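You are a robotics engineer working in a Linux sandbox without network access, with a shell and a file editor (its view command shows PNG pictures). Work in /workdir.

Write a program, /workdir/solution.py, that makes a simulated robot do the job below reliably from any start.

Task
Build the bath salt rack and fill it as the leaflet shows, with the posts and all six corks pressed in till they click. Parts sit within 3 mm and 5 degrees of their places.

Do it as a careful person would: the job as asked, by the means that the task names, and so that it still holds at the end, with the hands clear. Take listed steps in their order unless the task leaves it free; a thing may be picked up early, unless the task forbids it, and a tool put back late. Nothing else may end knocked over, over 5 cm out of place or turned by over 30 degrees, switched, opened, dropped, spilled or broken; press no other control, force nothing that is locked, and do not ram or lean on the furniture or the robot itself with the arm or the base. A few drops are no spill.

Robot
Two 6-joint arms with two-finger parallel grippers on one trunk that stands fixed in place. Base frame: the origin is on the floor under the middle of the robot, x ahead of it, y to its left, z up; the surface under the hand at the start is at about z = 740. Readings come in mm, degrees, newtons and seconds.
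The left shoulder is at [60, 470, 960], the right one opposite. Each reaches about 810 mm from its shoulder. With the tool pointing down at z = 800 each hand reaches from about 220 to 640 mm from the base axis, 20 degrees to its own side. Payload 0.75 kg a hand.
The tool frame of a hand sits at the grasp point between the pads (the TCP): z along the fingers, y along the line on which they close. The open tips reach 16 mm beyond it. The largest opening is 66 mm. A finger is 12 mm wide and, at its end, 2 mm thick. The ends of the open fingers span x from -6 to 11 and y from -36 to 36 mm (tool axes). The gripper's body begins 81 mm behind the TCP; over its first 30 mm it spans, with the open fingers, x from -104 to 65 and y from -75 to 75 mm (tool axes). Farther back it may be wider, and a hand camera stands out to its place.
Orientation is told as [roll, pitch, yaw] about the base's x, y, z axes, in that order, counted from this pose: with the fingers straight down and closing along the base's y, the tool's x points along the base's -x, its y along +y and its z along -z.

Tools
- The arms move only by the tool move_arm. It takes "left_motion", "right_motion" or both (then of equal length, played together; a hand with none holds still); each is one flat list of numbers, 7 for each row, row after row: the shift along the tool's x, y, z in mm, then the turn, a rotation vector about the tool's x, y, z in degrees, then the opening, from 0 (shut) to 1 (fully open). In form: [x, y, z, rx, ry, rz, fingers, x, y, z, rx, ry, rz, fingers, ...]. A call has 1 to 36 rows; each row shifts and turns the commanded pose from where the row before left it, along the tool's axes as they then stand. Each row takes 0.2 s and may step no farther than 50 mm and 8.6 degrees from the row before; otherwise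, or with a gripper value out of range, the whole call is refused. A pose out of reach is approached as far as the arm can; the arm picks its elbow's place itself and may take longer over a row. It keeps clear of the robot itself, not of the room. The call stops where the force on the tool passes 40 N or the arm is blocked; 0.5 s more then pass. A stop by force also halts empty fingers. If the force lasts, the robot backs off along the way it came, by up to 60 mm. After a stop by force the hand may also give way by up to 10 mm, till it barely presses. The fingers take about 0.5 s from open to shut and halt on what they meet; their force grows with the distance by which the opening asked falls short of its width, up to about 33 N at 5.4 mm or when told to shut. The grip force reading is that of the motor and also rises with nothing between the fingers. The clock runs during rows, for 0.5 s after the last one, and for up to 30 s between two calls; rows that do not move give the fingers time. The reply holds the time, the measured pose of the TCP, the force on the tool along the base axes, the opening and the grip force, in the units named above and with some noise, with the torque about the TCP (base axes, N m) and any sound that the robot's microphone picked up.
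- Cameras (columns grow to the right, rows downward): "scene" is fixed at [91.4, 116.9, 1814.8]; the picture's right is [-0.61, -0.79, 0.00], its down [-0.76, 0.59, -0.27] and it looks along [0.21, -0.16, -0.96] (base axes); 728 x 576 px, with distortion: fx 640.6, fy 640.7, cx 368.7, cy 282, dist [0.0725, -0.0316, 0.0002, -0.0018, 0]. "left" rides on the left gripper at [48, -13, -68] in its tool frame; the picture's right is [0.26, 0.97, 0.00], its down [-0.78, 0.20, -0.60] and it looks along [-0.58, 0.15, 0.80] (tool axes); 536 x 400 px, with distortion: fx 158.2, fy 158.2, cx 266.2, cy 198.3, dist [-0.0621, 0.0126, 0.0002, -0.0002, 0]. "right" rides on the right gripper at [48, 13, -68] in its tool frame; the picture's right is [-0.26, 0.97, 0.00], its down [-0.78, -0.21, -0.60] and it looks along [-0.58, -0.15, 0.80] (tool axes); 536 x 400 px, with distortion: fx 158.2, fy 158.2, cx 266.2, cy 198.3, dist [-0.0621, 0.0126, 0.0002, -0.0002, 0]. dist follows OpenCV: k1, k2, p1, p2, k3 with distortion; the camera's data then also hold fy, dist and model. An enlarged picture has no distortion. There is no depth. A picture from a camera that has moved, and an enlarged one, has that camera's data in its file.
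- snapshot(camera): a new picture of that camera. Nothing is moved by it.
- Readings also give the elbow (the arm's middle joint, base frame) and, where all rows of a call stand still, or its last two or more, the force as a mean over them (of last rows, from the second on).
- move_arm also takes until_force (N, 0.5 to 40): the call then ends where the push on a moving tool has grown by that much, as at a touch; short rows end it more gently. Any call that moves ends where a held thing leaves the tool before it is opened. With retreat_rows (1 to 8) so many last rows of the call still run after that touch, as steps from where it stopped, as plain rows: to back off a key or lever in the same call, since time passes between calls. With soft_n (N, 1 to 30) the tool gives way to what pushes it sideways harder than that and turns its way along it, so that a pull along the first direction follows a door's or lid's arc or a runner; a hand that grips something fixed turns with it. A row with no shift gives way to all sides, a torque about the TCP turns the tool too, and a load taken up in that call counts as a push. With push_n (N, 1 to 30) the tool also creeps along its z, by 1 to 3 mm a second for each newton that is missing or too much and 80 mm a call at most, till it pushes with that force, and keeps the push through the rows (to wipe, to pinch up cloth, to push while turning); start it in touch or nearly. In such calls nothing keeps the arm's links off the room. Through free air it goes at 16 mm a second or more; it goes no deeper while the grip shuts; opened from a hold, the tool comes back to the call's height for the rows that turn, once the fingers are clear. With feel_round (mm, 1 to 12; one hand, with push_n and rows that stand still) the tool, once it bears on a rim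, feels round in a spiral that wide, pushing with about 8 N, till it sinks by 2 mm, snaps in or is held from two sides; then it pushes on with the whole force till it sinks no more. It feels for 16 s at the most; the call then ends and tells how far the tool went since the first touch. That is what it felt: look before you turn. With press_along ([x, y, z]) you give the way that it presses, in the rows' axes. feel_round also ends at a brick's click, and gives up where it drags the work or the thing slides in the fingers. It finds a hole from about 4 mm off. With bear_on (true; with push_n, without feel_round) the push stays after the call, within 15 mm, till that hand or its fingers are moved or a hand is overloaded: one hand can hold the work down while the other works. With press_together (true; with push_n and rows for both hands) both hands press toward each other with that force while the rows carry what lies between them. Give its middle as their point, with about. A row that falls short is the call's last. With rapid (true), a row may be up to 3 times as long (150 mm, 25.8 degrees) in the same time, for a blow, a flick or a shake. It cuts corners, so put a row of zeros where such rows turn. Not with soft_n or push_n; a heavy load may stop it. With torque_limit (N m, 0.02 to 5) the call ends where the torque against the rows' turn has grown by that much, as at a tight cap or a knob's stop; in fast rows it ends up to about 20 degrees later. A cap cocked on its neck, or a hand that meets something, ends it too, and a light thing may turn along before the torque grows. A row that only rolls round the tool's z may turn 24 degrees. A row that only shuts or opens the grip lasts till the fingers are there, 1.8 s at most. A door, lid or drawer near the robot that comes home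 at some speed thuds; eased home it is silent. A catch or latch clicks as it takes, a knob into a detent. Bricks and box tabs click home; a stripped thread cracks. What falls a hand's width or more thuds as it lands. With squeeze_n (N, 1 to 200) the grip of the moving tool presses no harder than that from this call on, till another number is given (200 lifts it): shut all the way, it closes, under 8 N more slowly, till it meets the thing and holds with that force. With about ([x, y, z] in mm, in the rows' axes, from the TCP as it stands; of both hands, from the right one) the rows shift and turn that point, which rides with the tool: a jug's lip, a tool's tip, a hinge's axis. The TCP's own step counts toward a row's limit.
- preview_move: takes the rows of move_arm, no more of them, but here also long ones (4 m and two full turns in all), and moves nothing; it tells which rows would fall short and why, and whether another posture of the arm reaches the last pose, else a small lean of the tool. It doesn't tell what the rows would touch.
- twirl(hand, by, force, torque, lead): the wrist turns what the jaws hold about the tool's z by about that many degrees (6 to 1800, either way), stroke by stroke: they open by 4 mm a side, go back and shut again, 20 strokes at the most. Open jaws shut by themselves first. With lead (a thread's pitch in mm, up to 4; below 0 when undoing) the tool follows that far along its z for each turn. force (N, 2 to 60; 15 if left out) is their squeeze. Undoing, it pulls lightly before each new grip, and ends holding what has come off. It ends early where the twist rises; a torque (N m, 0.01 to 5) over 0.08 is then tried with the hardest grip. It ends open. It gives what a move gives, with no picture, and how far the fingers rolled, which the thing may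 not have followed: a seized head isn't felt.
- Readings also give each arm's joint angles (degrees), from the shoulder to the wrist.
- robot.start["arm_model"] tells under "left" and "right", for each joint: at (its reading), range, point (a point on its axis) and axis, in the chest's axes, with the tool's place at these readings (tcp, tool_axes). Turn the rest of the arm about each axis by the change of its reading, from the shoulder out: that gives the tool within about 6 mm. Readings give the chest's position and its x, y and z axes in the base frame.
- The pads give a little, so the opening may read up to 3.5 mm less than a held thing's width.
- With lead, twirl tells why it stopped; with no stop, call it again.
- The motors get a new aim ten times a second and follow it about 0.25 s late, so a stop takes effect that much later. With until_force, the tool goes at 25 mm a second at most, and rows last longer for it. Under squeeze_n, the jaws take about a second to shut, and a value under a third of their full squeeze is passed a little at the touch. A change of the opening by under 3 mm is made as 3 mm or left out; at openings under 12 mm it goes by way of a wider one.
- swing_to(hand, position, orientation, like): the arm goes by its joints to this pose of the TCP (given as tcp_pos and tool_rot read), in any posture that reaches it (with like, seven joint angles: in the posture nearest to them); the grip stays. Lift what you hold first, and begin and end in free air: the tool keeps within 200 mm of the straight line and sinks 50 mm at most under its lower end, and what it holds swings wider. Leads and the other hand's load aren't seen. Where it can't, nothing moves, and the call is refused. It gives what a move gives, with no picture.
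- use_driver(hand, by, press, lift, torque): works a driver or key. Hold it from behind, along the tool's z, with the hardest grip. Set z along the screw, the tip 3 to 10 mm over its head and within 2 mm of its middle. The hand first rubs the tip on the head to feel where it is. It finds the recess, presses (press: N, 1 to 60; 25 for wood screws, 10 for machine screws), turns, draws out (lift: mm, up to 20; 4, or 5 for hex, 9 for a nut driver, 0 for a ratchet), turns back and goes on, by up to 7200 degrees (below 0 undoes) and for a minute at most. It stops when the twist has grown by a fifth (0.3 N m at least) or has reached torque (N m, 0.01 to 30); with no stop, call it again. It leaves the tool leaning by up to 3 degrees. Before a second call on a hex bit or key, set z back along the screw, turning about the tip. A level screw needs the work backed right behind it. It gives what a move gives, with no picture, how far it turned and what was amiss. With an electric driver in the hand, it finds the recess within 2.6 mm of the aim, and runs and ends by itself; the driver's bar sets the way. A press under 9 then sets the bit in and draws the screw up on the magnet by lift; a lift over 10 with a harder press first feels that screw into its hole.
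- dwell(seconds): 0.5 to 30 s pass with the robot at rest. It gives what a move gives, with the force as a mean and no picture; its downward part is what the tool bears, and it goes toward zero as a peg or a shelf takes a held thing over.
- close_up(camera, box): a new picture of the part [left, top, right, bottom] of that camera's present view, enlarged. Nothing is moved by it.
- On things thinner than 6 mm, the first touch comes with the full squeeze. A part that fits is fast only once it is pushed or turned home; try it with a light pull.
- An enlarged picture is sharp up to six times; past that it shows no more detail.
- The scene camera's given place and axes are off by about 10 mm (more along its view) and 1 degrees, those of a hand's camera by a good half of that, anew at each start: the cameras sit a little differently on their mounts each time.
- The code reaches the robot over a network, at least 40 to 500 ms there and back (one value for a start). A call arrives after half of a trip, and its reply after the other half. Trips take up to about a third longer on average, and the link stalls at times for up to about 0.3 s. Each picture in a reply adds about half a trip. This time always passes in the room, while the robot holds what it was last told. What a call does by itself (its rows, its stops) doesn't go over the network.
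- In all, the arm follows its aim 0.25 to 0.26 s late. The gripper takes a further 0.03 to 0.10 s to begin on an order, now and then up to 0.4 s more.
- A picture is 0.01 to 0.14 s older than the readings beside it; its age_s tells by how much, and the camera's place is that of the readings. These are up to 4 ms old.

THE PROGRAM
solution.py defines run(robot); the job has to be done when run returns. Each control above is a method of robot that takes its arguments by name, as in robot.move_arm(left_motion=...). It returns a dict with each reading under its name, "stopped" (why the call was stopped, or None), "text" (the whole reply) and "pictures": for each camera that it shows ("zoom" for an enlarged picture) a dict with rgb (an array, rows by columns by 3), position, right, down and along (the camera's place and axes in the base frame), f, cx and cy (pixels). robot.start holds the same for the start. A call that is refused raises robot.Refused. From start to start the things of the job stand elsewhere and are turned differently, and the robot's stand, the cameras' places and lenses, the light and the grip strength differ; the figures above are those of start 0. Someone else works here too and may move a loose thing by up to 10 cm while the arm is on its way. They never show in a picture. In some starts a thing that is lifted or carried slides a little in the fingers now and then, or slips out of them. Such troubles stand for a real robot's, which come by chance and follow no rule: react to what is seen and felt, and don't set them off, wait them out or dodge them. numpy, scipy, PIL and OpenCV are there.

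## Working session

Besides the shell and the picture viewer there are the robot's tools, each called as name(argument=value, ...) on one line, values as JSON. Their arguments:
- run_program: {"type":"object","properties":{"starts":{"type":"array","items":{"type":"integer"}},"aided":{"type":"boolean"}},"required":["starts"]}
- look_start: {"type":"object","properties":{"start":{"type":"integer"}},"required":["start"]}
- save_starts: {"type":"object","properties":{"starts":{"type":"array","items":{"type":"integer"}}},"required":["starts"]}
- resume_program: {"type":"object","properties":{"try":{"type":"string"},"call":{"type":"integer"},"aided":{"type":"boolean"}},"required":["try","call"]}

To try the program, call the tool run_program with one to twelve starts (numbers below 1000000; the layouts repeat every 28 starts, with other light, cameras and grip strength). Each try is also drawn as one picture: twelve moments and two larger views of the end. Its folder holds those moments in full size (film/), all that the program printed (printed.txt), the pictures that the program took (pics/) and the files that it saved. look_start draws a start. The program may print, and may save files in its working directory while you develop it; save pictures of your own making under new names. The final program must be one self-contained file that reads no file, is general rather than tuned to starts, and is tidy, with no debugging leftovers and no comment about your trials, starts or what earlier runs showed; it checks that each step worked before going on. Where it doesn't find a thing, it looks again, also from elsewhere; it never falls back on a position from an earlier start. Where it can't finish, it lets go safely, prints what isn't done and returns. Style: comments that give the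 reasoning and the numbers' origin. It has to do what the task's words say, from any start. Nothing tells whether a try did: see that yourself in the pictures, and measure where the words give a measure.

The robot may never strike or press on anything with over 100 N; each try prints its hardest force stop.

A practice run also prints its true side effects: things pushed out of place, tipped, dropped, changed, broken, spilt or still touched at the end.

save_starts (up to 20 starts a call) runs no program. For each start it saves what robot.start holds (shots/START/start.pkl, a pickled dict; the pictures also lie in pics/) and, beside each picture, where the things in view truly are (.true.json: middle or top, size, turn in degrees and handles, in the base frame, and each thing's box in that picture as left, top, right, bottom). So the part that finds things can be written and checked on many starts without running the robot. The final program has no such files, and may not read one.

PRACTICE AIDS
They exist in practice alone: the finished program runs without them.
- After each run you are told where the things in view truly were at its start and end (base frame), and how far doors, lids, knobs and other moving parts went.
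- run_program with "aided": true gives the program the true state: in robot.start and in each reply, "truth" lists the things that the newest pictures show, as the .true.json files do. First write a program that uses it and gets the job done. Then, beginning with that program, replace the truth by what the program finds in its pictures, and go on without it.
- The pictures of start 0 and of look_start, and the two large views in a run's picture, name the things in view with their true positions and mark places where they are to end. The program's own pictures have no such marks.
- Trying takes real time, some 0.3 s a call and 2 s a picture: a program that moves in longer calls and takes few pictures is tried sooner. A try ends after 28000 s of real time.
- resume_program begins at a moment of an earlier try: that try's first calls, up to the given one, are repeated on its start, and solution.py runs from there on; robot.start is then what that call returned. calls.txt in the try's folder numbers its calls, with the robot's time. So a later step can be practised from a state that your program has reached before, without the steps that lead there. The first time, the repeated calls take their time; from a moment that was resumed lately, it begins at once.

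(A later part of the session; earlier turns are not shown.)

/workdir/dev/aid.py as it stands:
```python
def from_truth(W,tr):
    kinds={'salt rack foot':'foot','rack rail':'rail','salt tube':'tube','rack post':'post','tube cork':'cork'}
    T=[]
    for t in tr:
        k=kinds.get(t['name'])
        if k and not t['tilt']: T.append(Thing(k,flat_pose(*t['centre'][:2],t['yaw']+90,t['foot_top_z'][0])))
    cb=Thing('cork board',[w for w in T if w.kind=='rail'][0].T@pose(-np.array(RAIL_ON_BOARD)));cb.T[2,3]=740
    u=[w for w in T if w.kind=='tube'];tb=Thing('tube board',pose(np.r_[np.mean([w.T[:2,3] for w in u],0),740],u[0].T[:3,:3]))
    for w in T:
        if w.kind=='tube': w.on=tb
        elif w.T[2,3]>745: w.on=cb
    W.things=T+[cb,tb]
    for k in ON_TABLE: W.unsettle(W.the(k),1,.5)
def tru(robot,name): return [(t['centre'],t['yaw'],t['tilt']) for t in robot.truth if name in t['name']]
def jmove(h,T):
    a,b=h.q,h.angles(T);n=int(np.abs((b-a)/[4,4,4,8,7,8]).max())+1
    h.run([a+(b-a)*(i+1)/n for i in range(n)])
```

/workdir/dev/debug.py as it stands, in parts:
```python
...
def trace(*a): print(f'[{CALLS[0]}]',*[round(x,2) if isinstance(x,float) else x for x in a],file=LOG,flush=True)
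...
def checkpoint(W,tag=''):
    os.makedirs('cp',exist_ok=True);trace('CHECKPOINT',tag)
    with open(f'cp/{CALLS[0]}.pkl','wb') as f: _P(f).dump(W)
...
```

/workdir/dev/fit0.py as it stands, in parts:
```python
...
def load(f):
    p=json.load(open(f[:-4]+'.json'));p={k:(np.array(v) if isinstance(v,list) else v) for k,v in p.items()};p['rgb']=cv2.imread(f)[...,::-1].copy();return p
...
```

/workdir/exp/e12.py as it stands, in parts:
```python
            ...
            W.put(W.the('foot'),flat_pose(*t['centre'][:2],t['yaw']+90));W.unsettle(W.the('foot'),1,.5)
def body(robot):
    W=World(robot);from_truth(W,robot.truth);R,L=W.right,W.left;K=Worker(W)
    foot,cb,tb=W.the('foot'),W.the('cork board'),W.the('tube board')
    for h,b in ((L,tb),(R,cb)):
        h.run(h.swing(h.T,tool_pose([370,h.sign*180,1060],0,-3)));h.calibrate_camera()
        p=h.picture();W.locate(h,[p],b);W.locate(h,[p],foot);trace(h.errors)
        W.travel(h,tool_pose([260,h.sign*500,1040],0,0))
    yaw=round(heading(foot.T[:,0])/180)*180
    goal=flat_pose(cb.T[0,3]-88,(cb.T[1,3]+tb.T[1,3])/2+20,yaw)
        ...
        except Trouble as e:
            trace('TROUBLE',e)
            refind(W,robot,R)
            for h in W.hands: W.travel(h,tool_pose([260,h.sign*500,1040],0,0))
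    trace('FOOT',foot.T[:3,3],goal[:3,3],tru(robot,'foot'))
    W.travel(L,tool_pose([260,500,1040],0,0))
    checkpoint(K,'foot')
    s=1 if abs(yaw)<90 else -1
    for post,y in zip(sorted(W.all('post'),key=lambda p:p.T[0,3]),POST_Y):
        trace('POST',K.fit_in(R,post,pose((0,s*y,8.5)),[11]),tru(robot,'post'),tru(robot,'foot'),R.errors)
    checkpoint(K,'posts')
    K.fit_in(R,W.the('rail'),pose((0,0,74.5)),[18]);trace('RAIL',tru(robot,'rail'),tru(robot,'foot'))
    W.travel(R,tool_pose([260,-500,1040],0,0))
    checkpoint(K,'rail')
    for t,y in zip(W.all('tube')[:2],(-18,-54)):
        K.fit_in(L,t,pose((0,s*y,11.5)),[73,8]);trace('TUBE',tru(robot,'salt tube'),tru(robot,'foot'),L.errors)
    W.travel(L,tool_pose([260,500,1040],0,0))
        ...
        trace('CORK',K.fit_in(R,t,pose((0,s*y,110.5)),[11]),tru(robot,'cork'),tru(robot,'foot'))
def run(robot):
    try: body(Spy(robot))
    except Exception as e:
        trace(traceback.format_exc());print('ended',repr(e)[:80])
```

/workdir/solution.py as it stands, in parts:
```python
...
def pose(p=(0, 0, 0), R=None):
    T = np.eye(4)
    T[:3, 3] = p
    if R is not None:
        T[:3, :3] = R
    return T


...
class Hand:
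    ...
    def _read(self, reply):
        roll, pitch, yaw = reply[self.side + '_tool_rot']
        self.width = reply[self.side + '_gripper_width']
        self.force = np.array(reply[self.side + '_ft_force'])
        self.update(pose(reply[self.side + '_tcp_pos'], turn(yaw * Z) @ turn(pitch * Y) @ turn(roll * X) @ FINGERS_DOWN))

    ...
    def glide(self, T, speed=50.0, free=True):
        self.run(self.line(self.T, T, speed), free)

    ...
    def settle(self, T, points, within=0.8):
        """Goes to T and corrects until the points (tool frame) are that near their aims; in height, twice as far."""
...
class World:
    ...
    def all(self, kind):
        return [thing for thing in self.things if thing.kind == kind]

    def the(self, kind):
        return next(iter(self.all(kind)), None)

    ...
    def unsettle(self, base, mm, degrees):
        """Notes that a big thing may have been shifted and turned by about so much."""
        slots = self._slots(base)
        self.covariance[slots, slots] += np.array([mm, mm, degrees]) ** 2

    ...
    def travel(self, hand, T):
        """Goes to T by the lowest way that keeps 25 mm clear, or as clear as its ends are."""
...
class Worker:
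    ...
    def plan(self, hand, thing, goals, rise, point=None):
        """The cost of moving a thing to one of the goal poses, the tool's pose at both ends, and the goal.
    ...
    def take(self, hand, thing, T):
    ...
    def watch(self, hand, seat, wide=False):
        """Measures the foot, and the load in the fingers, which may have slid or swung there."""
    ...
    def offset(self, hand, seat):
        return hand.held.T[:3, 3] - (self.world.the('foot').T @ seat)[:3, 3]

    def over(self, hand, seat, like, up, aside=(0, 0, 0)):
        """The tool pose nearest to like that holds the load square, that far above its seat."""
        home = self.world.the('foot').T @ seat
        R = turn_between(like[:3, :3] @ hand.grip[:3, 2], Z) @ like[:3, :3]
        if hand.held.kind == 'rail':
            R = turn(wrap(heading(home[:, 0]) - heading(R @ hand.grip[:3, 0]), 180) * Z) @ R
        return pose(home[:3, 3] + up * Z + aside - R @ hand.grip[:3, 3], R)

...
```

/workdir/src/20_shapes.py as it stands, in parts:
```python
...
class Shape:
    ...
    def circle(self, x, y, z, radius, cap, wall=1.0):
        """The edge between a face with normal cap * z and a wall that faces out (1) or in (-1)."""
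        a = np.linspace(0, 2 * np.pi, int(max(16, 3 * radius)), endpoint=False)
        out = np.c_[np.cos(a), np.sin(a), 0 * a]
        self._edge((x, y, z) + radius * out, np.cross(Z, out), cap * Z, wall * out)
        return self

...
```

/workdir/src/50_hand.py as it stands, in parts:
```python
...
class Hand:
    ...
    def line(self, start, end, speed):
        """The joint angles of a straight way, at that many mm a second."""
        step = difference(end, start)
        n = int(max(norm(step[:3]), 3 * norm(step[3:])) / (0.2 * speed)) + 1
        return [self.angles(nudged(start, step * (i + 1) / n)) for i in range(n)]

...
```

run_program(starts=[24,11,25], aided=true)

```text
start 24: the program ran to its end; ended at 198 s after 101 calls; force stops 0; side effects: salt post0 is still touched; picture: runs/016_start24/film.png
truly, at the start (base frame, mm): salt rack foot middle [540.0, -60.0, 750.0], turned -90.0 degrees; rack rail middle [587.0, -355.0, 764.0], turned -90.0 degrees; salt tube middle [565.0, 218.0, 802.0], turned -90.0 degrees; salt tube middle [475.0, 138.0, 802.0], turned -90.0 degrees; salt tube middle [475.0, 298.0, 802.0], turned -90.0 degrees; salt tube middle [565.0, 138.0, 802.0], turned -90.0 degrees; salt tube middle [475.0, 218.0, 802.0], turned -90.0 degrees; salt tube middle [565.0, 298.0, 802.0], turned -90.0 degrees; rack post middle [450.0, -445.0, 792.0], turned -90.0 degrees; rack post middle [510.0, -445.0, 792.0], turned -90.0 degrees; tube cork middle [480.0, -253.0, 762.0], turned -120.0 degrees; tube cork middle [406.0, -315.0, 752.0], turned 88.0 degrees; tube cork middle [450.0, -375.0, 762.0], turned -90.0 degrees; tube cork middle [409.0, -197.0, 752.0], turned 146.0 degrees; tube cork middle [510.0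, -315.0, 762.0], turned -90.0 degrees; tube cork middle [510.0, -375.0, 762.0], turned -90.0 degrees
truly, at the end (base frame, mm): salt rack foot middle [430.0, -52.0, 750.0], turned -90.0 degrees; rack rail middle [587.0, -355.0, 764.0], turned -90.0 degrees; salt tube middle [565.0, 218.0, 802.0], turned -90.0 degrees; salt tube middle [475.0, 138.0, 802.0], turned -90.0 degrees; salt tube middle [475.0, 298.0, 802.0], turned -90.0 degrees; salt tube middle [565.0, 138.0, 802.0], turned -90.0 degrees; salt tube middle [475.0, 218.0, 802.0], turned -90.0 degrees; salt tube middle [565.0, 298.0, 802.0], turned -90.0 degrees; rack post middle [426.0, 67.0, 810.0], turned 39.0 degrees; rack post middle [510.0, -445.0, 792.0], turned -90.0 degrees; tube cork middle [480.0, -253.0, 762.0], turned -120.0 degrees; tube cork middle [406.0, -315.0, 752.0], turned 88.0 degrees; tube cork middle [450.0, -375.0, 762.0], turned -90.0 degrees; tube cork middle [407.0, -198.0, 752.0], turned 153.0 degrees; tube cork middle [510.0, -315.0, 762.0], turned -90.0 degrees; tube cork middle [510.0, -375.0, 762.0], turned -90.0 degrees
ended Trouble('the post does not find its hole')

start 11: the program ran to its end; ended at 195 s after 91 calls; force stops 0; side effects: salt post0 is still touched; picture: runs/016_start11/film.png
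truly, at the start (base frame, mm): salt rack foot middle [537.0, -9.0, 750.0], turned -81.0 degrees; rack rail middle [587.0, -305.0, 764.0], turned -90.0 degrees; salt tube middle [565.0, 285.0, 802.0], turned -90.0 degrees; salt tube middle [475.0, 205.0, 802.0], turned -90.0 degrees; salt tube middle [475.0, 365.0, 802.0], turned -90.0 degrees; salt tube middle [565.0, 205.0, 802.0], turned -90.0 degrees; salt tube middle [475.0, 285.0, 802.0], turned -90.0 degrees; salt tube middle [565.0, 365.0, 802.0], turned -90.0 degrees; rack post middle [450.0, -395.0, 792.0], turned -90.0 degrees; rack post middle [510.0, -395.0, 792.0], turned -90.0 degrees; tube cork middle [444.0, -137.0, 752.0], turned 104.0 degrees; tube cork middle [404.0, -265.0, 752.0], turned -81.0 degrees; tube cork middle [450.0, -325.0, 762.0], turned -90.0 degrees; tube cork middle [510.0, -205.0, 762.0], turned -90.0 degrees; tube cork middle [510.0, -265.0, 762.0], turned -90.0 degrees; tube cork middle [510.0, -325.0, 762.0], turned -90.0 degrees
truly, at the end (base frame, mm): salt rack foot middle [431.0, 8.0, 750.0], turned -89.0 degrees; rack rail middle [586.0, -306.0, 764.0], turned -90.0 degrees; salt tube middle [565.0, 285.0, 802.0], turned -90.0 degrees; salt tube middle [475.0, 205.0, 802.0], turned -90.0 degrees; salt tube middle [475.0, 365.0, 802.0], turned -90.0 degrees; salt tube middle [565.0, 205.0, 802.0], turned -90.0 degrees; salt tube middle [475.0, 285.0, 802.0], turned -90.0 degrees; salt tube middle [565.0, 365.0, 802.0], turned -90.0 degrees; rack post middle [427.0, 130.0, 811.0], turned 31.0 degrees; rack post middle [509.0, -395.0, 792.0], turned -90.0 degrees; tube cork middle [403.0, -142.0, 752.0], turned 169.0 degrees; tube cork middle [404.0, -265.0, 752.0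], turned -81.0 degrees; tube cork middle [449.0, -325.0, 762.0], turned -90.0 degrees; tube cork middle [510.0, -205.0, 762.0], turned -90.0 degrees; tube cork middle [509.0, -265.0, 762.0], turned -90.0 degrees; tube cork middle [509.0, -325.0, 762.0], turned -90.0 degrees
ended Trouble('the post does not find its hole')

start 25: the program ran to its end; ended at 269 s after 119 calls; force stops 0; side effects: salt post1 is still touched; picture: runs/016_start25/film.png
truly, at the start (base frame, mm): salt rack foot middle [544.0, -52.0, 750.0], turned -100.0 degrees; rack rail middle [587.0, -355.0, 764.0], turned -90.0 degrees; salt tube middle [553.0, 237.0, 802.0], turned -87.0 degrees; salt tube middle [467.0, 153.0, 802.0], turned -87.0 degrees; salt tube middle [460.0, 313.0, 802.0], turned -87.0 degrees; salt tube middle [557.0, 157.0, 802.0], turned -87.0 degrees; salt tube middle [463.0, 233.0, 802.0], turned -87.0 degrees; salt tube middle [550.0, 317.0, 802.0], turned -87.0 degrees; rack post middle [450.0, -445.0, 792.0], turned -90.0 degrees; rack post middle [510.0, -445.0, 792.0], turned -90.0 degrees; tube cork middle [450.0, -255.0, 762.0], turned -90.0 degrees; tube cork middle [410.0, -406.0, 752.0], turned 135.0 degrees; tube cork middle [510.0, -254.0, 762.0], turned -11.0 degrees; tube cork middle [423.0, -199.0, 752.0], turned -34.0 degrees; tube cork middle [404.0, -320.0, 752.0], turned -110.0 degrees; tube cork middle [510.0, -375.0, 762.0], turned -90.0 degrees
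truly, at the end (base frame, mm): salt rack foot middle [428.0, -42.0, 750.0], turned -89.0 degrees; rack rail middle [587.0, -355.0, 764.0], turned -90.0 degrees; salt tube middle [553.0, 237.0, 802.0], turned -87.0 degrees; salt tube middle [467.0, 153.0, 802.0], turned -87.0 degrees; salt tube middle [460.0, 313.0, 802.0], turned -87.0 degrees; salt tube middle [557.0, 157.0, 802.0], turned -87.0 degrees; salt tube middle [463.0, 233.0, 802.0], turned -87.0 degrees; salt tube middle [550.0, 317.0, 802.0], turned -87.0 degrees; rack post middle [427.0, 78.0, 791.0], turned -104.0 degrees; rack post middle [427.0, -163.0, 809.0], turned -165.0 degrees; tube cork middle [450.0, -255.0, 762.0], turned -90.0 degrees; tube cork middle [410.0, -406.0, 752.0], turned 135.0 degrees; tube cork middle [510.0, -255.0, 762.0], turned -11.0 degrees; tube cork middle [423.0, -199.0, 752.0], turned -34.0 degrees; tube cork middle [404.0, -320.0, 752.0], turned -110.0 degrees; tube cork middle [509.0, -375.0, 762.0], turned -90.0 degrees
ended Trouble('the foot is not where it was')
```

```bash
cd /workdir && cut -c1-230 runs/016_start11/log.txt | head -120
```

```text
[3] mount left 0.94 [-1.6  3.2  1.3  0.3 -0.1  0. ]
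[4]   locate left tube board 0.65 420 [ 2.1  2.7  2.7  0.2  0.3 -3. ] [9.7 9.8 5.  2.3 2.3 2.3]
[4]   locate left foot 0.86 84 [ 1.  -0.3 -1.2  0.4 -0.  -0.1] [2.7 2.9 1.5 0.3 0.3 0.7]
[4] [ 0.   0.   0.1 -0.3 -0.7 -2.8 -3.5  1.1 -1.   0.  -0.   0.   0.  -0.1 -0.1 -0.  -0.   0. ]
[4]  travel left [ 260.  500. 1040.] 0.0 (0, 0) 15 [  8.1 -29.2 121.1   0.3  88.8  10.9] None
[8] mount right 0.95 [-0.5  6.2  0.4  0.   0.1 -0.3]
[9]   locate right cork board 0.85 534 [-3.1  1.4  0.4  1.5  1.3  1.4] [9.7 9.8 5.  2.3 2.3 2.3]
[9]   locate right foot 0.94 105 [ 0.1 -1.7  0.6  0.2  0.   0.2] [2.7 3.  1.9 0.4 0.4 0.6]
[9] [ 0.2  0.1  0.  -2.  -0.   1.5 -0.9  3.5 -0.1 -0.  -0.   0.  -0.1  0.1 -0.  -0.1 -0.  -0. ]
[9]  travel right [ 260. -500. 1040.] 0.0 (0, 0) 15 [ -9.7 -29.7 121.6   2.1  88.1 -11.1] None
[10]  travel right [538.3 -44.9 817. ] 0.0 (0, 0) 24 [ 45.7  55.2  50.9 -16.   54.8  43.5] None
[12]   locate right foot 0.97 444 [ 2.  -1.3 -0.3  0.   0.2 -0. ] [3.1 2.8 1.9 0.4 0.4 0.4]
[13]     settle [0.6 2.8 4.7] [ 0.7 -0.2 -0.1] [ 0.1 -0.6  0.2  0.2 -0.3  0.2]
[14]     settle [ 0.3 -0.6  2. ] [ 0.2 -0.1  0. ] [ 0.  -1.   0.7  0.2 -0.6  0.1]
[15]     settle [ 0.1 -0.6 -2. ] [-0.1  0.1 -0.1] [-0.  -0.8  0.5  0.2 -0.5  0.2]
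[16] slide right 1.5 9.9
[17]   miss [-6.   7.5  0.   0.   0.   1.1]
[18]   miss [ 5.1 -5.3 -0.   0.   0.  -1.1]
[19]   miss [ 0.2 -1.8 -0.  -0.   0.  -0.2]
[23]   locate right foot 0.98 457 [0.4 0.1 0.1 0.1 0.1 0. ] [3.4 3.2 1.  0.2 0.2 2. ]
[23] FOOT [432.2  11.6 740. ] [432.    9.8 740. ] [([432.0, 11.0, 750.0], -90.0, 0)]
[23]  travel left [ 260.  500. 1040.] 0.0 (0, 0) 2 [  8.1 -29.2 121.1   0.3  88.8  11. ] None
[24] CHECKPOINT foot
[24] plan post right 2.55 45.0 -75.01 45.16 [ 30.5  34.3 105.2 -46.   65.6 135. ] [ 60.9  59.3  53.5 -24.5  25.7  34.3]
[24]  travel right [ 449.  -391.3  848.6] 0.0 (0, 40) 11 [ 30.5  28.1 105.  -44.1  69.9 130. ] None
[26]   locate right cork board 0.86 470 [-1.6 -0.  -0.4  0.2  0.2  0.2] [2.2 1.4 1.5 0.3 0.4 0.4]
[26]   refine post 0.9 103 [ 0.  -0.2  0.  -0.1  0.1  0. ] [0.1 0.3 0.2 0.3 0.2 1. ]
[27]     settle [ 0.3  0.6 -1.8] [-0.2  0.2  0.2] [ 0.1 -0.2  0.2 -0.1 -0.2  0.1]
[28]     settle [-0.1  0.4 -0.4] [-0.  -0.1 -0.1] [ 0.1 -0.1  0.1 -0.1 -0.2  0.2]
[29]   locate right cork board 0.88 410 [-0.1  0.1  0.1  0.  -0.   0. ] [0.6 0.6 0.6 0.2 0.1 0.1]
[29]   refine post 0.85 104 [-0.   0.   0.   0.2 -0.  -0. ] [0.1 0.3 0.1 0.4 0.2 1. ]
[29]   off by [0.1 1.  0.4]
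[30]   width 14.4
[31]  travel right [429.9 129.  833.4] 0.0 (40, 40) 17 [ 61.   56.1  53.7 -22.8  28.2  31.9] 15.19
[34]   locate right foot 0.92 314 [ 0.7  0.5  0.9  0.  -0.2  0. ] [1.6 1.4 1.4 0.3 0.3 0.3]
[34]   refine post 0.78 169 [ 0.7  0.5 -0.1  0.3  0.1 -0. ] [0.4 0.3 0.1 0.5 0.6 0.5]
[34]   at [-1.1 -1.7 22.8] [ 0.4  0.7 57.3] grip [ 0.   0.6 46.5]
[34]     settle [ 1.1  1.7 -2.8] [ 0.7 -0.4 -0. ] [ 0.1 -0.6  0.4 -0.3 -0.6  0.7]
[35]     settle [-0.9 -0.6  1.4] [-0.   0.2 -0. ] [ 0.1 -0.8  0.6  0.1 -0.4  0.4]
[35] CHECKPOINT over post
[36]   locate right foot 0.93 136 [-0.1  0.3 -0.1  0.  -0.  -0. ] [0.4 0.4 0.3 0.2 0.1 0.1]
[36]   refine post 0.79 84 [ 0.2  0.3  0.1 -0.6  0.6 -0. ] [0.4 0.3 0.1 0.6 0.7 0.5]
[36]   at [ 0.4  0.7 18.5] [ 0.4  0.5 57.3] grip [-0.1  0.9 46.4]
[36]     settle [-0.4 -0.7 -3.5] [ 0.5 -0.4 -0. ] [ 0.1 -0.8  0.6  0.1 -0.4  0.4]
[37]     settle [-1.2  3.2  2.9] [ 0.6 -0.   0.5] [ 0.1 -1.   0.6  0.6 -0.9 -0.1]
[38]     settle [ 1.4 -1.1  1.7] [-0.1 -0.1 -0.3] [ 0.1 -1.   0.5  0.5 -0.7 -0. ]
[39]     settle [0.1 0.3 1.8] [ 0.2  0.1 -0. ] [ 0.1 -1.1  0.5  0.6 -0.7 -0.1]
[40]     settle [-0.1 -1.4 -0.9] gave up
[41]   enter 0 [1.8 3.1 4.2] [0.3 0.9 1.6]
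[43]   locate right foot 0.91 130 [-0.3 -0.4 -0.  -0.  -0.   0. ] [0.7 0.6 0.3 0.2 0.1 0.2]
[43]   refine post 0.76 85 [ 0.2  0.2 -0.1 -0.2 -0.  -0. ] [0.4 0.3 0.1 0.6 0.7 0.5]
[43]   at [-0.6  0.1 12.7] [ 0.2  0.3 57.3] grip [-0.1  1.1 46.4]
[43]     settle [ 0.6 -0.1  2.4] [ 0.3 -0.2 -0.2] [ 0.1 -1.1  0.6  0.4 -0.7  0.1]
[44]     settle [0.2 0.8 3.6] [0.2 0.1 0. ] [ 0.1 -1.3  0.5  0.9 -0.5 -0.4]
[45]     settle [0.6 0.9 2.2] [ 0.4 -0.3 -0.3] [ 0.1 -1.4  0.6  0.3 -0.6  0.3]
[46]     settle [ 0.  -1.9 -1.1] [-0.3 -0.1 -0.1] [ 0.1 -1.5  0.8  0.  -0.6  0.5]
[47]     settle [-0.5  1.2  2.3] gave up
[48]   enter 1 [1.6 1.3 4.7] [-2.2 -5.9  1.2]
[50]   locate right foot 0.89 133 [ 0.  -0.1  0.1  0.  -0.  -0. ] [0.7 0.6 0.3 0.1 0.1 0.3]
[50]   refine post 0.78 86 [ 0.2  0.2 -0.1  0.3 -0.7  0. ] [0.4 0.3 0.1 0.6 0.7 0.5]
[50]   at [ 0.4  0.4 16.8] [-0.6 -0.3 57.3] grip [-0.2  1.4 46.5]
[50]     settle [ 0.4  0.4 -1.8] [-0.3  0.6 -0.1] [ 0.1 -1.6  0.8  0.3 -0.6  0.2]
[51]     settle [-1.  -1.  -6.1] [-0.5  0.4 -0.1] [ 0.1 -1.   0.4  0.5 -0.4  0.1]
[52]     settle [-0.1 -1.  -5.5] [-0.1  0.2 -0. ] [ 0.1 -0.8  0.5  0.5 -0.5  0.2]
[53]     settle [-0.   0.  -0.2] [0.  0.  0.1] [ 0.1 -0.8  0.5  0.5 -0.6  0.1]
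[54]   enter 2 [ 1.5  2.6 -0. ] [-4.7 -9.3  2.4]
[56]   locate right foot 0.92 127 [-0.7 -0.5 -0.2 -0.  -0.   0.2] [0.7 0.6 0.4 0.1 0.1 0.3]
[56]   refine post 0.77 89 [-0.1 -0.   0.   0.  -0.   0. ] [0.4 0.3 0.1 0.6 0.6 0.5]
[56]   at [-1.  -1.1 10.5] [ 0.5  0.5 57.3] grip [-0.2  1.3 46.5]
[57]     settle [-0.1  0.7  4.4] [ 0.2 -0.1  0.1] [ 0.1 -1.1  0.6  0.7 -0.6  0. ]
[58]     settle [0.1 1.4 3.8] [ 0.4 -0.4  0. ] [ 0.2 -1.4  0.9  0.1 -0.8  0.5]
[59]     settle [-0.5  0.6  3. ] [ 0. -0.  0.] [ 0.2 -1.6  0.8  0.2 -0.7  0.4]
[60]     settle [0.5 0.8 2.8] [ 0.2 -0.  -0.1] [ 0.2 -1.6  0.8  0.3 -0.6  0.4]
[61]     settle [1.6 0.8 2.4] gave up
[62]   enter 3 [-0.2  2.7  6.2] [-3.6 -8.7  3.1]
[64]   locate right foot 0.92 135 [-0.2 -0.2  0.1  0.  -0.   0. ] [0.7 0.6 0.3 0.1 0.1 0.3]
[64]   refine post 0.77 82 [ 0.1  0.1 -0.   0.5 -0.5  0. ] [0.4 0.4 0.1 0.6 0.7 0.5]
[64]   at [-0.6  0.8 17.1] [-0.3 -0.3 57.3] grip [-0.2  1.5 46.5]
[64]     settle [-0.1 -0.1 -2.1] [-0.3  0.3 -0.1] [ 0.2 -1.6  0.7  0.1 -0.6  0.5]
[65]     settle [-0.1 -1.2 -6.4] [-0.3  0.2  0.1] [ 0.1 -1.2  0.7  0.1 -0.8  0.5]
[66]     settle [ 0.2 -2.  -5.2] [-0.4  0.2 -0.1] [ 0.1 -1.   0.7  0.1 -0.8  0.5]
[67]     settle [-0.4 -0.6  0. ] [-0.3  0.1  0.1] [ 0.1 -1.   0.7  0.2 -0.7  0.4]
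[68]     settle [-0.4 -1.2 -0.5] gave up
[69]   enter 4 [-0.2  2.   1. ] [-3.6 -7.8  2.9]
[71]   locate right foot 0.9 124 [ 0.  -0.2  0.  -0.  -0.   0. ] [0.7 0.6 0.3 0.2 0.1 0.3]
[71]   refine post 0.81 83 [ 0.1  0.1  0.   0.1 -0.2  0. ] [0.5 0.4 0.1 0.5 0.6 0.5]
[71]   at [-1.1 -0.8 11.6] [ 0.2  0.3 57.3] grip [-0.2  1.5 46.5]
[71]     settle [1.9 0.  3.4] [ 0.3 -0.2 -0. ] [ 0.1 -1.   0.7  0.3 -0.6  0.3]
[72]     settle [1.1 0.7 3.2] [ 0.3 -0.2 -0. ] [ 0.  -1.2  0.7  0.3 -0.7  0.3]
[73]     settle [ 0.2 -1.1  0.5] [-0.  -0.1 -0.1] [ 0.  -1.4  1.   0.  -0.8  0.6]
[74]     settle [-0.3  2.4  3.4] [ 0.5 -0.1  0.1] [ 0.1 -1.5  1.   0.1 -0.9  0.6]
[75]     settle [0.7 0.2 1.5] gave up
[76]   enter 5 [3.1 2.8 3.6] [2.7 5.1 0.8]
[78]   locate right foot 0.94 134 [-0.2  0.3 -0.  -0.   0.  -0. ] [0.7 0.6 0.3 0.1 0.1 0.3]
[78]   refine post 0.77 84 [ 0.   0.  -0.  -0.3  0.3  0. ] [0.4 0.4 0.1 0.6 0.7 0.5]
[78]   at [-0.4  0.8 14.4] [ 0.3  0.1 57.3] grip [-0.2  1.5 46.5]
[78]     settle [1.9 0.8 0.6] [ 0.1 -0.3 -0.2] [ 0.1 -1.5  1.  -0.1 -1.   0.7]
[79]     settle [-1.8 -0.9 -4.3] [-0.4  0.4 -0.2] [ 0.1 -1.2  0.9  0.1 -0.7  0.8]
[80]     settle [-1.1 -1.7 -3.9] [-0.6  0.2  0.1] [ 0.1 -1.1  0.9  0.2 -0.6  0.5]
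[81]     settle [-0.6 -0.2 -1.9] [-0.   0.1  0.2] [ 0.1 -1.1  1.   0.3 -0.7  0.4]
[82]     settle [ 0.1 -0.2  1.4] gave up
[83]   enter 6 [2.3 1.7 0.2] [ -6.1 -12.1   2.4]
[85]   locate right foot 0.89 120 [-1.2 -1.   0.  -0.  -0.   0.2] [0.7 0.6 0.3 0.2 0.1 0.3]
[85]   refine post 0.74 82 [-0.   0.   0.1  0.6 -0.6  0. ] [0.5 0.4 0.1 0.5 0.6 0.5]
[85]   at [-0.9 -0.7 11.2] [-0.1  0.1 57.3] grip [-0.2  1.5 46.4]
[85]     settle [-0.7 -0.9  3.8] [ 0.1  0.1 -0.1] [ 0.1 -1.2  1.1  0.2 -0.7  0.5]
[86]     settle [0.3 1.3 3.9] [ 0.1 -0.1  0.3] [ 0.1 -1.4  0.9  0.7 -0.6 -0.2]
[87]     settle [0.3 1.6 3. ] [ 0.4 -0.3 -0.2] [ 0.2 -1.5  0.9  0.4 -0.6  0.2]
[88]     settle [0.8 2.7 3.5] [ 0.6 -0.3  0.1] [ 0.2 -1.5  0.8  0.3 -0.8  0.3]
[89]     settle [0.3 0.4 1.6] gave up
[90]   enter 7 [-0.3  2.2  6.4] [-3.6 -6.6  1.9]
[91] Traceback (most recent call last):
  File "solution.py", line 1311, in run
    try: body(Spy(robot))
         ~~~~^^^^^^^^^^^^
  File "solution.py", line 1299, in body
    trace('POST',K.fit_in(R,post,pose((0,s*y,8.5)),[11]),tru(robot,'post'),tru(robot,'foot'),R.errors)
                 ~~~~~~~~^^^^^^^^^^^^^^^^^^^^^^^^^^^^^^^
  File "solution.py", line 1156, in fit_in
    self.enter(hand, seat, like, mouth)
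```

```bash
cd /workdir && sed -n 33,38p runs/016_start11/calls.txt | cut -c1-150; ls runs/016_start*/cp; grep -n "enter\|press\|POST\|ROBOT\|CHECK" runs/016_start25/log.txt | cut -c1-200; grep -n "enter\|press\|POST\|ROBOT\|CHECK" runs/016_start24/log.txt | cut -c1-200; ls runs/016_start11/v
```

```text
33 67.6 s snapshot
34 68.0 s close_up
35 70.9 s move_arm
36 71.2 s close_up
37 74.1 s move_arm
38 76.7 s move_arm
runs/016_start11/cp:
24.pkl
35.pkl

runs/016_start24/cp:
26.pkl
45.pkl

runs/016_start25/cp:
37.pkl
49.pkl
74.pkl
36:[37] CHECKPOINT foot
53:[49] CHECKPOINT over post
62:[55]   enter 0 [ 0.7  0.2 -3. ] [3.3 3.8 0.9]
63:[56]   press 4 [-4.7 -3.8  0.9] [ 1.1  0.7 57.3] [-3.2 -4.8  2.8] 14.6
64:[57]   press 7 [-2.3 -0.6 -0.4] [ 1.4  0.6 57.3] [-6.4 -9.4 12.5] 14.6
65:[58]       ROBOT: heard: snap
66:[58]   press 10 [-2.6 -0.6 -4.3] [ 2.   1.1 57.3] [-6.8 -9.  18.2] 14.6
67:[61] POST True [([427.0, 78.0, 791.0], -104.0, 0), ([509.0, -445.0, 792.0], -90.0, 0)] [([429.0, -42.0, 750.0], -89.0, 0)] [ 0.3  0.   0.1 -1.6  1.7 -1.1  5.5  1.8  0.5  0.1  0.1  0.   0.3 -0.3 -0.
85:[74] CHECKPOINT over post
93:[80]   enter 0 [3.4 1.8 0. ] [-1.4 -3.   3.4]
100:[85]   enter 1 [ 0.7  0.  -2.9] [-1.1 -2.4  3.4]
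109:[92]   enter 2 [2.9 0.5 1.1] [-1.5 -1.5  1.7]
116:[98]   enter 3 [1.9 1.9 0. ] [-2.4 -2.8  4.6]
123:[103]   enter 4 [3.7 5.2 0.4] [-0.8  0.   1.4]
131:[109]   enter 5 [1.3 0.2 0.3] [-2.8 -3.5  2.3]
140:[117]   enter 6 [6.2 1.7 1.7] [-2.1 -2.7  2.4]
147:    trace('POST',K.fit_in(R,post,pose((0,s*y,8.5)),[11]),tru(robot,'post'),tru(robot,'foot'),R.errors)
150:    self.enter(hand, seat, like, mouth)
152:  File "solution.py", line 1115, in enter
25:[26] CHECKPOINT foot
49:[45] CHECKPOINT over post
56:[49]   enter 0 [2.6 1.4 2.2] [ 3.8  8.1 -0.3]
65:[56]   enter 1 [ 0.5  1.6 -0.6] [2.5 5.4 1.5]
74:[64]   enter 2 [2.  3.6 0.7] [2.2 3.2 2.1]
83:[71]   enter 3 [-0.2  1.   0.1] [-0.7 -2.   1.9]
92:[79]   enter 4 [0.6 3.6 0.3] [-0.3 -1.   0.8]
101:[86]   enter 5 [ 2.5  1.  -0.8] [2.1 4.2 3.5]
110:[93]   enter 6 [4.5 2.6 0.7] [-1.4 -2.1  1.9]
119:[100]   enter 7 [-1.3 -0.9  0.5] [ -7.  -11.1   2.2]
125:    trace('POST',K.fit_in(R,post,pose((0,s*y,8.5)),[11]),tru(robot,'post'),tru(robot,'foot'),R.errors)
128:    self.enter(hand, seat, like, mouth)
130:  File "solution.py", line 1123, in enter
0004_01_tubeboard.jpg
0004_02_foot.jpg
0009_03_corkboard.jpg
0009_04_foot.jpg
0012_05_foot.jpg
0023_06_foot.jpg
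0026_07_corkboard.jpg
0026_08_post.jpg
0029_09_corkboard.jpg
0029_10_post.jpg
0034_11_foot.jpg
0034_12_post.jpg
0036_13_foot.jpg
0036_14_post.jpg
0043_15_foot.jpg
0043_16_post.jpg
0050_17_foot.jpg
0050_18_post.jpg
0056_19_foot.jpg
0056_20_post.jpg
0064_21_foot.jpg
0064_22_post.jpg
0071_23_foot.jpg
0071_24_post.jpg
0078_25_foot.jpg
0078_26_post.jpg
0085_27_foot.jpg
0085_28_post.jpg
```

```bash
cd /workdir && python3 - <<'E'
s=open('exp/e12.py').read()
i=s.index("    for post,y in zip(sorted");j=s.index("def run(robot)")
pre=s[:i].replace("def body(robot):","def prelude(robot):")
open('dev/pre.py','w').write(pre+'''    post=min(W.all('post'),key=lambda p:p.T[0,3]);seat=pose((0,s*120,8.5))
    return K,post,seat
def hover(K,hand,thing,seat,mouth):
    W=K.world;foot=W.the('foot')
    cost,start,like,_=K.plan(hand,thing,[foot.T@seat],mouth+20)
    K.take(hand,thing,start)
    W.travel(hand,K.over(hand,seat,like,mouth+20));K.watch(hand,seat,wide=True)
    return like
'''+s[j:])
E
cat > mk.sh <<'E'
#!/bin/bash
# mk.sh EXPERIMENT : library + debugging + experiment -> solution.py
cat src/[1-8]*.py dev/debug.py dev/aid.py dev/pre.py exp/$1.py > solution.py; python3 -m py_compile solution.py
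E
cat > exp/e13.py <<'E'
def body(robot):
    K,post,seat=prelude(robot);W=K.world;h=W.right
    like=hover(K,h,post,seat,11);checkpoint((K,like,seat),'hover')
    rng=np.random.default_rng(1)
    for i in range(6):
        h.settle(K.over(h,seat,like,11+6),h.grip[:3,3],2.0)
        K.watch(h,seat)
        t0=robot.dwell(seconds=0.5)['time'];o0=K.offset(h,seat)
        r=robot.move_arm(right_motion=[0,0,0,0,0,0,0]*3,push_n=5,feel_round=(3,5)[i%2],press_along=[float(v) for v in -h.T[2,:3]])
        h._read(r);h.command=h.reading.copy()
        trace('FEEL',i,o0,K.offset(h,seat),r['time']-t0,r['stopped'],h.force)
        r=robot.dwell(seconds=0.5);h._read(r);trace('   then',K.offset(h,seat))
        if K.offset(h,seat)[2]<1.5: break
        W.unsettle(W.the('foot'),2,1)
        h.glide(K.over(h,seat,like,11+12),30,free=False)
        K.watch(h,seat);trace(tru(robot,'foot'))
E
./mk.sh e13
```

```text
(no output)
```

run_program(starts=[24,11,25], aided=true)

```text
start 24: the program ran to its end; ended at 67 s after 38 calls; force stops 0; side effects: salt post0 is still touched; picture: runs/017_start24/film.png
truly, at the start (base frame, mm): salt rack foot middle [540.0, -60.0, 750.0], turned -90.0 degrees; rack rail middle [587.0, -355.0, 764.0], turned -90.0 degrees; salt tube middle [565.0, 218.0, 802.0], turned -90.0 degrees; salt tube middle [475.0, 138.0, 802.0], turned -90.0 degrees; salt tube middle [475.0, 298.0, 802.0], turned -90.0 degrees; salt tube middle [565.0, 138.0, 802.0], turned -90.0 degrees; salt tube middle [475.0, 218.0, 802.0], turned -90.0 degrees; salt tube middle [565.0, 298.0, 802.0], turned -90.0 degrees; rack post middle [450.0, -445.0, 792.0], turned -90.0 degrees; rack post middle [510.0, -445.0, 792.0], turned -90.0 degrees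; tube cork middle [480.0, -253.0, 762.0], turned -120.0 degrees; tube cork middle [406.0, -315.0, 752.0], turned 88.0 degrees; tube cork middle [450.0, -375.0, 762.0], turned -90.0 degrees; tube cork middle [409.0, -197.0, 752.0], turned 146.0 degrees; tube cork middle [510.0, -315.0, 762.0], turned -90.0 degrees; tube cork middle [510.0, -375.0, 762.0], turned -90.0 degrees
truly, at the end (base frame, mm): salt rack foot middle [429.0, -50.0, 750.0], turned -90.0 degrees; rack rail middle [587.0, -355.0, 764.0], turned -90.0 degrees; salt tube middle [565.0, 218.0, 802.0], turned -90.0 degrees; salt tube middle [475.0, 138.0, 802.0], turned -90.0 degrees; salt tube middle [475.0, 298.0, 802.0], turned -90.0 degrees; salt tube middle [565.0, 138.0, 802.0], turned -90.0 degrees; salt tube middle [475.0, 218.0, 802.0], turned -90.0 degrees; salt tube middle [565.0, 298.0, 802.0], turned -90.0 degrees; rack post middle [429.0, 71.0, 792.0], turned 17.0 degrees; rack post middle [510.0, -445.0, 792.0], turned -90.0 degrees; tube cork middle [480.0, -253.0, 762.0], turned -120.0 degrees; tube cork middle [406.0, -315.0, 752.0], turned 88.0 degrees; tube cork middle [450.0, -375.0, 762.0], turned -90.0 degrees; tube cork middle [403.0, -199.0, 752.0], turned 162.0 degrees; tube cork middle [510.0, -315.0, 762.0], turned -90.0 degrees; tube cork middle [510.0, -375.0, 762.0], turned -90.0 degrees

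start 11: the program ran to its end; ended at 99 s after 47 calls; force stops 0; side effects: salt post0 is still touched; picture: runs/017_start11/film.png
truly, at the start (base frame, mm): salt rack foot middle [537.0, -9.0, 750.0], turned -81.0 degrees; rack rail middle [587.0, -305.0, 764.0], turned -90.0 degrees; salt tube middle [565.0, 285.0, 802.0], turned -90.0 degrees; salt tube middle [475.0, 205.0, 802.0], turned -90.0 degrees; salt tube middle [475.0, 365.0, 802.0], turned -90.0 degrees; salt tube middle [565.0, 205.0, 802.0], turned -90.0 degrees; salt tube middle [475.0, 285.0, 802.0], turned -90.0 degrees; salt tube middle [565.0, 365.0, 802.0], turned -90.0 degrees; rack post middle [450.0, -395.0, 792.0], turned -90.0 degrees; rack post middle [510.0, -395.0, 792.0], turned -90.0 degrees; tube cork middle [444.0, -137.0, 752.0], turned 104.0 degrees; tube cork middle [404.0, -265.0, 752.0], turned -81.0 degrees; tube cork middle [450.0, -325.0, 762.0], turned -90.0 degrees; tube cork middle [510.0, -205.0, 762.0], turned -90.0 degrees; tube cork middle [510.0, -265.0, 762.0], turned -90.0 degrees; tube cork middle [510.0, -325.0, 762.0], turned -90.0 degrees
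truly, at the end (base frame, mm): salt rack foot middle [431.0, 8.0, 750.0], turned -90.0 degrees; rack rail middle [586.0, -306.0, 764.0], turned -90.0 degrees; salt tube middle [565.0, 285.0, 802.0], turned -90.0 degrees; salt tube middle [475.0, 205.0, 802.0], turned -90.0 degrees; salt tube middle [475.0, 365.0, 802.0], turned -90.0 degrees; salt tube middle [565.0, 205.0, 802.0], turned -90.0 degrees; salt tube middle [475.0, 285.0, 802.0], turned -90.0 degrees; salt tube middle [565.0, 365.0, 802.0], turned -90.0 degrees; rack post middle [431.0, 129.0, 792.0], turned 45.0 degrees; rack post middle [508.0, -395.0, 792.0], turned -90.0 degrees; tube cork middle [397.0, -141.0, 752.0], turned 169.0 degrees; tube cork middle [404.0, -265.0, 752.0], turned -81.0 degrees; tube cork middle [449.0, -325.0, 762.0], turned -90.0 degrees; tube cork middle [509.0, -205.0, 762.0], turned -90.0 degrees; tube cork middle [509.0, -265.0, 762.0], turned -90.0 degrees; tube cork middle [509.0, -325.0, 762.0], turned -90.0 degrees

start 25: the program ran to its end; ended at 133 s after 55 calls; force stops 0; side effects: salt post0 is still touched; picture: runs/017_start25/film.png
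truly, at the start (base frame, mm): salt rack foot middle [544.0, -52.0, 750.0], turned -100.0 degrees; rack rail middle [587.0, -355.0, 764.0], turned -90.0 degrees; salt tube middle [553.0, 237.0, 802.0], turned -87.0 degrees; salt tube middle [467.0, 153.0, 802.0], turned -87.0 degrees; salt tube middle [460.0, 313.0, 802.0], turned -87.0 degrees; salt tube middle [557.0, 157.0, 802.0], turned -87.0 degrees; salt tube middle [463.0, 233.0, 802.0], turned -87.0 degrees; salt tube middle [550.0, 317.0, 802.0], turned -87.0 degrees; rack post middle [450.0, -445.0, 792.0], turned -90.0 degrees; rack post middle [510.0, -445.0, 792.0], turned -90.0 degrees; tube cork middle [450.0, -255.0, 762.0], turned -90.0 degrees; tube cork middle [410.0, -406.0, 752.0], turned 135.0 degrees; tube cork middle [510.0, -254.0, 762.0], turned -11.0 degrees; tube cork middle [423.0, -199.0, 752.0], turned -34.0 degrees; tube cork middle [404.0, -320.0, 752.0], turned -110.0 degrees; tube cork middle [510.0, -375.0, 762.0], turned -90.0 degrees
truly, at the end (base frame, mm): salt rack foot middle [430.0, -41.0, 750.0], turned -89.0 degrees; rack rail middle [587.0, -355.0, 764.0], turned -90.0 degrees; salt tube middle [553.0, 237.0, 802.0], turned -87.0 degrees; salt tube middle [467.0, 153.0, 802.0], turned -87.0 degrees; salt tube middle [460.0, 313.0, 802.0], turned -87.0 degrees; salt tube middle [557.0, 157.0, 802.0], turned -87.0 degrees; salt tube middle [463.0, 233.0, 802.0], turned -87.0 degrees; salt tube middle [550.0, 317.0, 802.0], turned -87.0 degrees; rack post middle [429.0, 81.0, 792.0], turned -89.0 degrees; rack post middle [510.0, -445.0, 792.0], turned -90.0 degrees; tube cork middle [450.0, -255.0, 762.0], turned -90.0 degrees; tube cork middle [410.0, -406.0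, 752.0], turned 135.0 degrees; tube cork middle [510.0, -254.0, 762.0], turned -11.0 degrees; tube cork middle [423.0, -199.0, 752.0], turned -34.0 degrees; tube cork middle [404.0, -320.0, 752.0], turned -110.0 degrees; tube cork middle [510.0, -375.0, 762.0], turned -90.0 degrees
```

```bash
cd /workdir && for s in 24 11 25; do echo == $s; sed -n '/CHECKPOINT hover/,$p' runs/017_start$s/log.txt | grep -v "settle\|refine\|locate" | cut -c1-330; done
```

```text
== 24
[33] CHECKPOINT hover
[35]   at [-1.3 -1.8 15.4] [ 0.9  0.8 57.3] grip [-0.1  0.8 47.3]
[37]       ROBOT: the right tool went since the first touch: [-1.2, -1.4, -9.2] | stopped in row 3 (right hand): it sank and bears again, or is held from two sides; the commanded pose is now the measured one
[37] FEEL 0 [-1.3 -1.8 15.4] [1.2 0.1 0.4] 4.7 stopped in row 3 (right hand): it sank and bears again, or is held from two sides; the commanded pose is now the measured one [2.1 3.5 3.3]
[38]    then [1.2 0.1 0.4]
== 11
[41] CHECKPOINT hover
[44]   at [ 0.1  1.3 17.3] [ 0.   0.2 57.3] grip [-0.1  1.  46.9]
[46]       ROBOT: the right tool went since the first touch: [-1.5, -2.1, -10.0] | stopped in row 3 (right hand): it sank and bears again, or is held from two sides; the commanded pose is now the measured one
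[46] FEEL 0 [ 0.1  1.3 17.3] [1.1 1.3 1.3] 6.0 stopped in row 3 (right hand): it sank and bears again, or is held from two sides; the commanded pose is now the measured one [-2.2 -4.4  1.4]
[47]    then [1.  1.1 1.4]
== 25
[38] CHECKPOINT hover
[42]   at [ 0.3  1.1 19.9] [-0.1 -0.1 57.3] grip [-0.5 -0.4 46. ]
[44]       ROBOT: the right tool went since the first touch: [2.7, 2.1, -3.6]
[44] FEEL 0 [ 0.3  1.1 19.9] [5.7 6.7 7.3] 18.4 None [ -8.4 -11.5   8.6]
[45]    then [5.7 6.9 7.3]
[47]   at [-3.3 -4.7 11.8] [ 2.   1.2 57.3] grip [-0.4 -0.3 42.2]
[47] [([430.0, -40.0, 750.0], -90.0, 0)]
[52]   at [ 1.1 -1.3 17.9] [ 0.8  1.  57.3] grip [-0.5 -0.5 42.1]
[54]       ROBOT: the right tool went since the first touch: [-1.4, -1.3, -9.1] | stopped in row 3 (right hand): it sank and bears again, or is held from two sides; the commanded pose is now the measured one
[54] FEEL 1 [ 1.1 -1.3 17.9] [1.  0.2 0.9] 5.1 stopped in row 3 (right hand): it sank and bears again, or is held from two sides; the commanded pose is now the measured one [-5.9 -9.2  1.5]
[55]    then [1.  0.2 1. ]
```

```bash
cd /workdir && cat exp/e6.py exp/e7.py | cut -c1-220; ls runs; tail -n 32 runs/011*/log.txt 2>/dev/null | cut -c1-160 | head -50
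```

```text
def run(robot):
    robot=Spy(robot);W=World(robot);R,L=W.right,W.left
    np.set_printoptions(precision=2)
    jmove(L,tool_pose([250,550,1050],0,0))
    out=[]
    for T in (tool_pose([380,-20,1000],50,30),tool_pose([380,-330,950],20,0)):
        jmove(R,T);q0=R.angles(T);rec=[]
        def go(d,n=1):
            R._play([R.link.forward(q0+d)]*n);rec.append((d+0*q0,R.q-q0));trace(d,R.q-q0,R.force)
        S=np.array([.5,1,1,1.5,.6,1.5])
        go(-2*S,3)
        for a in np.arange(-1.8,2.01,.2): go(a*S)
        for _ in range(3): robot_reply=robot.dwell(seconds=2);R._read(robot_reply);trace('dwell',R.q-q0)
        for a in np.arange(1.8,-2.01,-.2): go(a*S)
        for _ in range(3): robot_reply=robot.dwell(seconds=2);R._read(robot_reply);trace('dwell',R.q-q0)
        go(0*S)
        for _ in range(3): robot_reply=robot.dwell(seconds=4);R._read(robot_reply);trace('dwell',R.q-q0)
        for a in (2,-2,1,-1,2,0,-2,0): go(a*S,1);go(a*S,1)
        out.append(rec)
    pickle.dump(out,open('rec.pkl','wb'))
def run(robot):
    robot=Spy(robot);W=World(robot);R,L=W.right,W.left
    np.set_printoptions(precision=2)
    jmove(L,tool_pose([250,550,1050],0,0))
    rng=np.random.default_rng(1)
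    F=np.array([.3,.9,.5,.6,.35,.5])
    pats={'A':np.linspace(2,0,16)*(-1)**np.arange(16),'B':np.repeat(np.linspace(1.8,0.4,8)*(-1)**np.arange(8),2),'C':np.linspace(2,0.4,32)*(-1)**np.arange(32),
      'D':np.linspace(3,0.6,12)*(-1)**np.arange(12)}
    for T in (tool_pose([380,-20,1000],50,30),tool_pose([380,-330,950],20,0)):
        jmove(R,T);q0=R.angles(T)
        for name,pat in pats.items():
            E=[];P=[]
            for k in range(8):
                aim=q0+rng.uniform(-.6,.6,6)
                R._play([R.link.forward(aim+a*F) for a in list(pat)+[0]]);E.append(R.q-aim);P.append(R.reading[:3,3]-R.link.forward(aim)[:3,3])
            trace(name,'mean',np.mean(E,0),'sd',np.std(E,0),'tcp',np.mean(P,0),np.std(P,0))
002_start1
004_start23
005_start0
005_start23
005_start4
006_start4
007_start11
007_start24
008_start23
009_start24
010_start24
010_start3
011_start24
012_start24
013_start11
013_start24
013_start8
014_start24
015_start1
015_start10
015_start13
015_start14
015_start19
015_start2
015_start20
015_start22
015_start26
015_start3
015_start8
015_start9
016_start11
016_start24
016_start25
017_start11
017_start24
017_start25
[10] A mean [ 0.04  0.62 -0.16 -0.61  0.29  0.19] sd [0.08 0.17 0.17 0.14 0.07 0.2 ] tcp [ 1.18 -0.55 -5.24] [0.56 0.68 1.36]
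[18] B mean [ 0.05  0.78 -0.43 -0.61  0.36  0.09] sd [0.09 0.16 0.15 0.17 0.14 0.23] tcp [ 1.65  0.26 -4.98] [0.74 0.55 1.01]
[34] C mean [ 0.16  0.63 -0.09 -0.74  0.31  0.27] sd [0.06 0.11 0.13 0.15 0.16 0.16] tcp [ 0.39 -0.41 -5.87] [0.4  0.39 1.3 ]
[42] D mean [ 0.22  0.62 -0.18 -0.73  0.33  0.17] sd [0.1  0.09 0.25 0.12 0.17 0.17] tcp [ 0.04  0.21 -5.19] [1.04 0.73 1.47]
[51] A mean [ 0.04  0.18 -0.3  -0.03  0.34 -0.08] sd [0.09 0.08 0.11 0.06 0.12 0.07] tcp [0.3  0.26 0.34] [0.52 0.55 0.22]
[59] B mean [-0.02  0.13 -0.44 -0.23  0.38 -0.11] sd [0.07 0.15 0.16 0.04 0.12 0.14] tcp [ 1.28 -0.41  1.4 ] [0.67 0.42 0.69]
[67] C mean [-0.09  0.21 -0.49 -0.03  0.34 -0.27] sd [0.1  0.09 0.1  0.07 0.12 0.12] tcp [ 1.55 -0.06  1.07] [0.44 0.43 0.56]
[75] D mean [-0.24  0.19 -0.39 -0.04  0.26 -0.45] sd [0.13 0.15 0.17 0.07 0.16 0.16] tcp [ 1.68 -1.01  0.72] [0.72 0.77 0.54]
```

```bash
cd /workdir && ls runs/010*; python3 - <<'E'
import pickle,numpy as np,cv2
for run in ('010_start24','010_start3'):
    try: out=pickle.load(open(f'runs/{run}/rec.pkl','rb'))
    except Exception as e: print(e);continue
    im=np.full((560,1500,3),255,np.uint8)
    for k,rec in enumerate(out):
        a=np.array([r[0] for r in rec]);q=np.array([r[1] for r in rec])
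        for j in range(6):
            ox,oy=125+250*j,140+280*k;S=np.abs(a[:,j]).max()*1.1
            cv2.line(im,(ox-120,oy+120),(ox+120,oy-120),(200,200,200));cv2.putText(im,f'j{j} +-{S:.1f}',(ox-120,oy-110),0,.5,(0,0,0))
            P=np.c_[ox+a[:,j]/S*120,oy-q[:,j]/S*120].astype(int)
            for i in range(1,41): cv2.line(im,tuple(P[i-1]),tuple(P[i]),(255,0,0) if i<21 else (0,0,255));cv2.circle(im,tuple(P[i]),2,(0,0,0),-1)
            for i in range(41,len(P)): cv2.circle(im,tuple(P[i]),2,(0,160,0),-1)
    cv2.imwrite(f'/tmp/{run}.png',im)
E
```

```text
runs/010_start24:
calls.txt
film
film.png
log.txt
pics
printed.txt
rec.pkl
solution.py

runs/010_start3:
calls.txt
film
film.png
log.txt
pics
printed.txt
rec.pkl
solution.py
```

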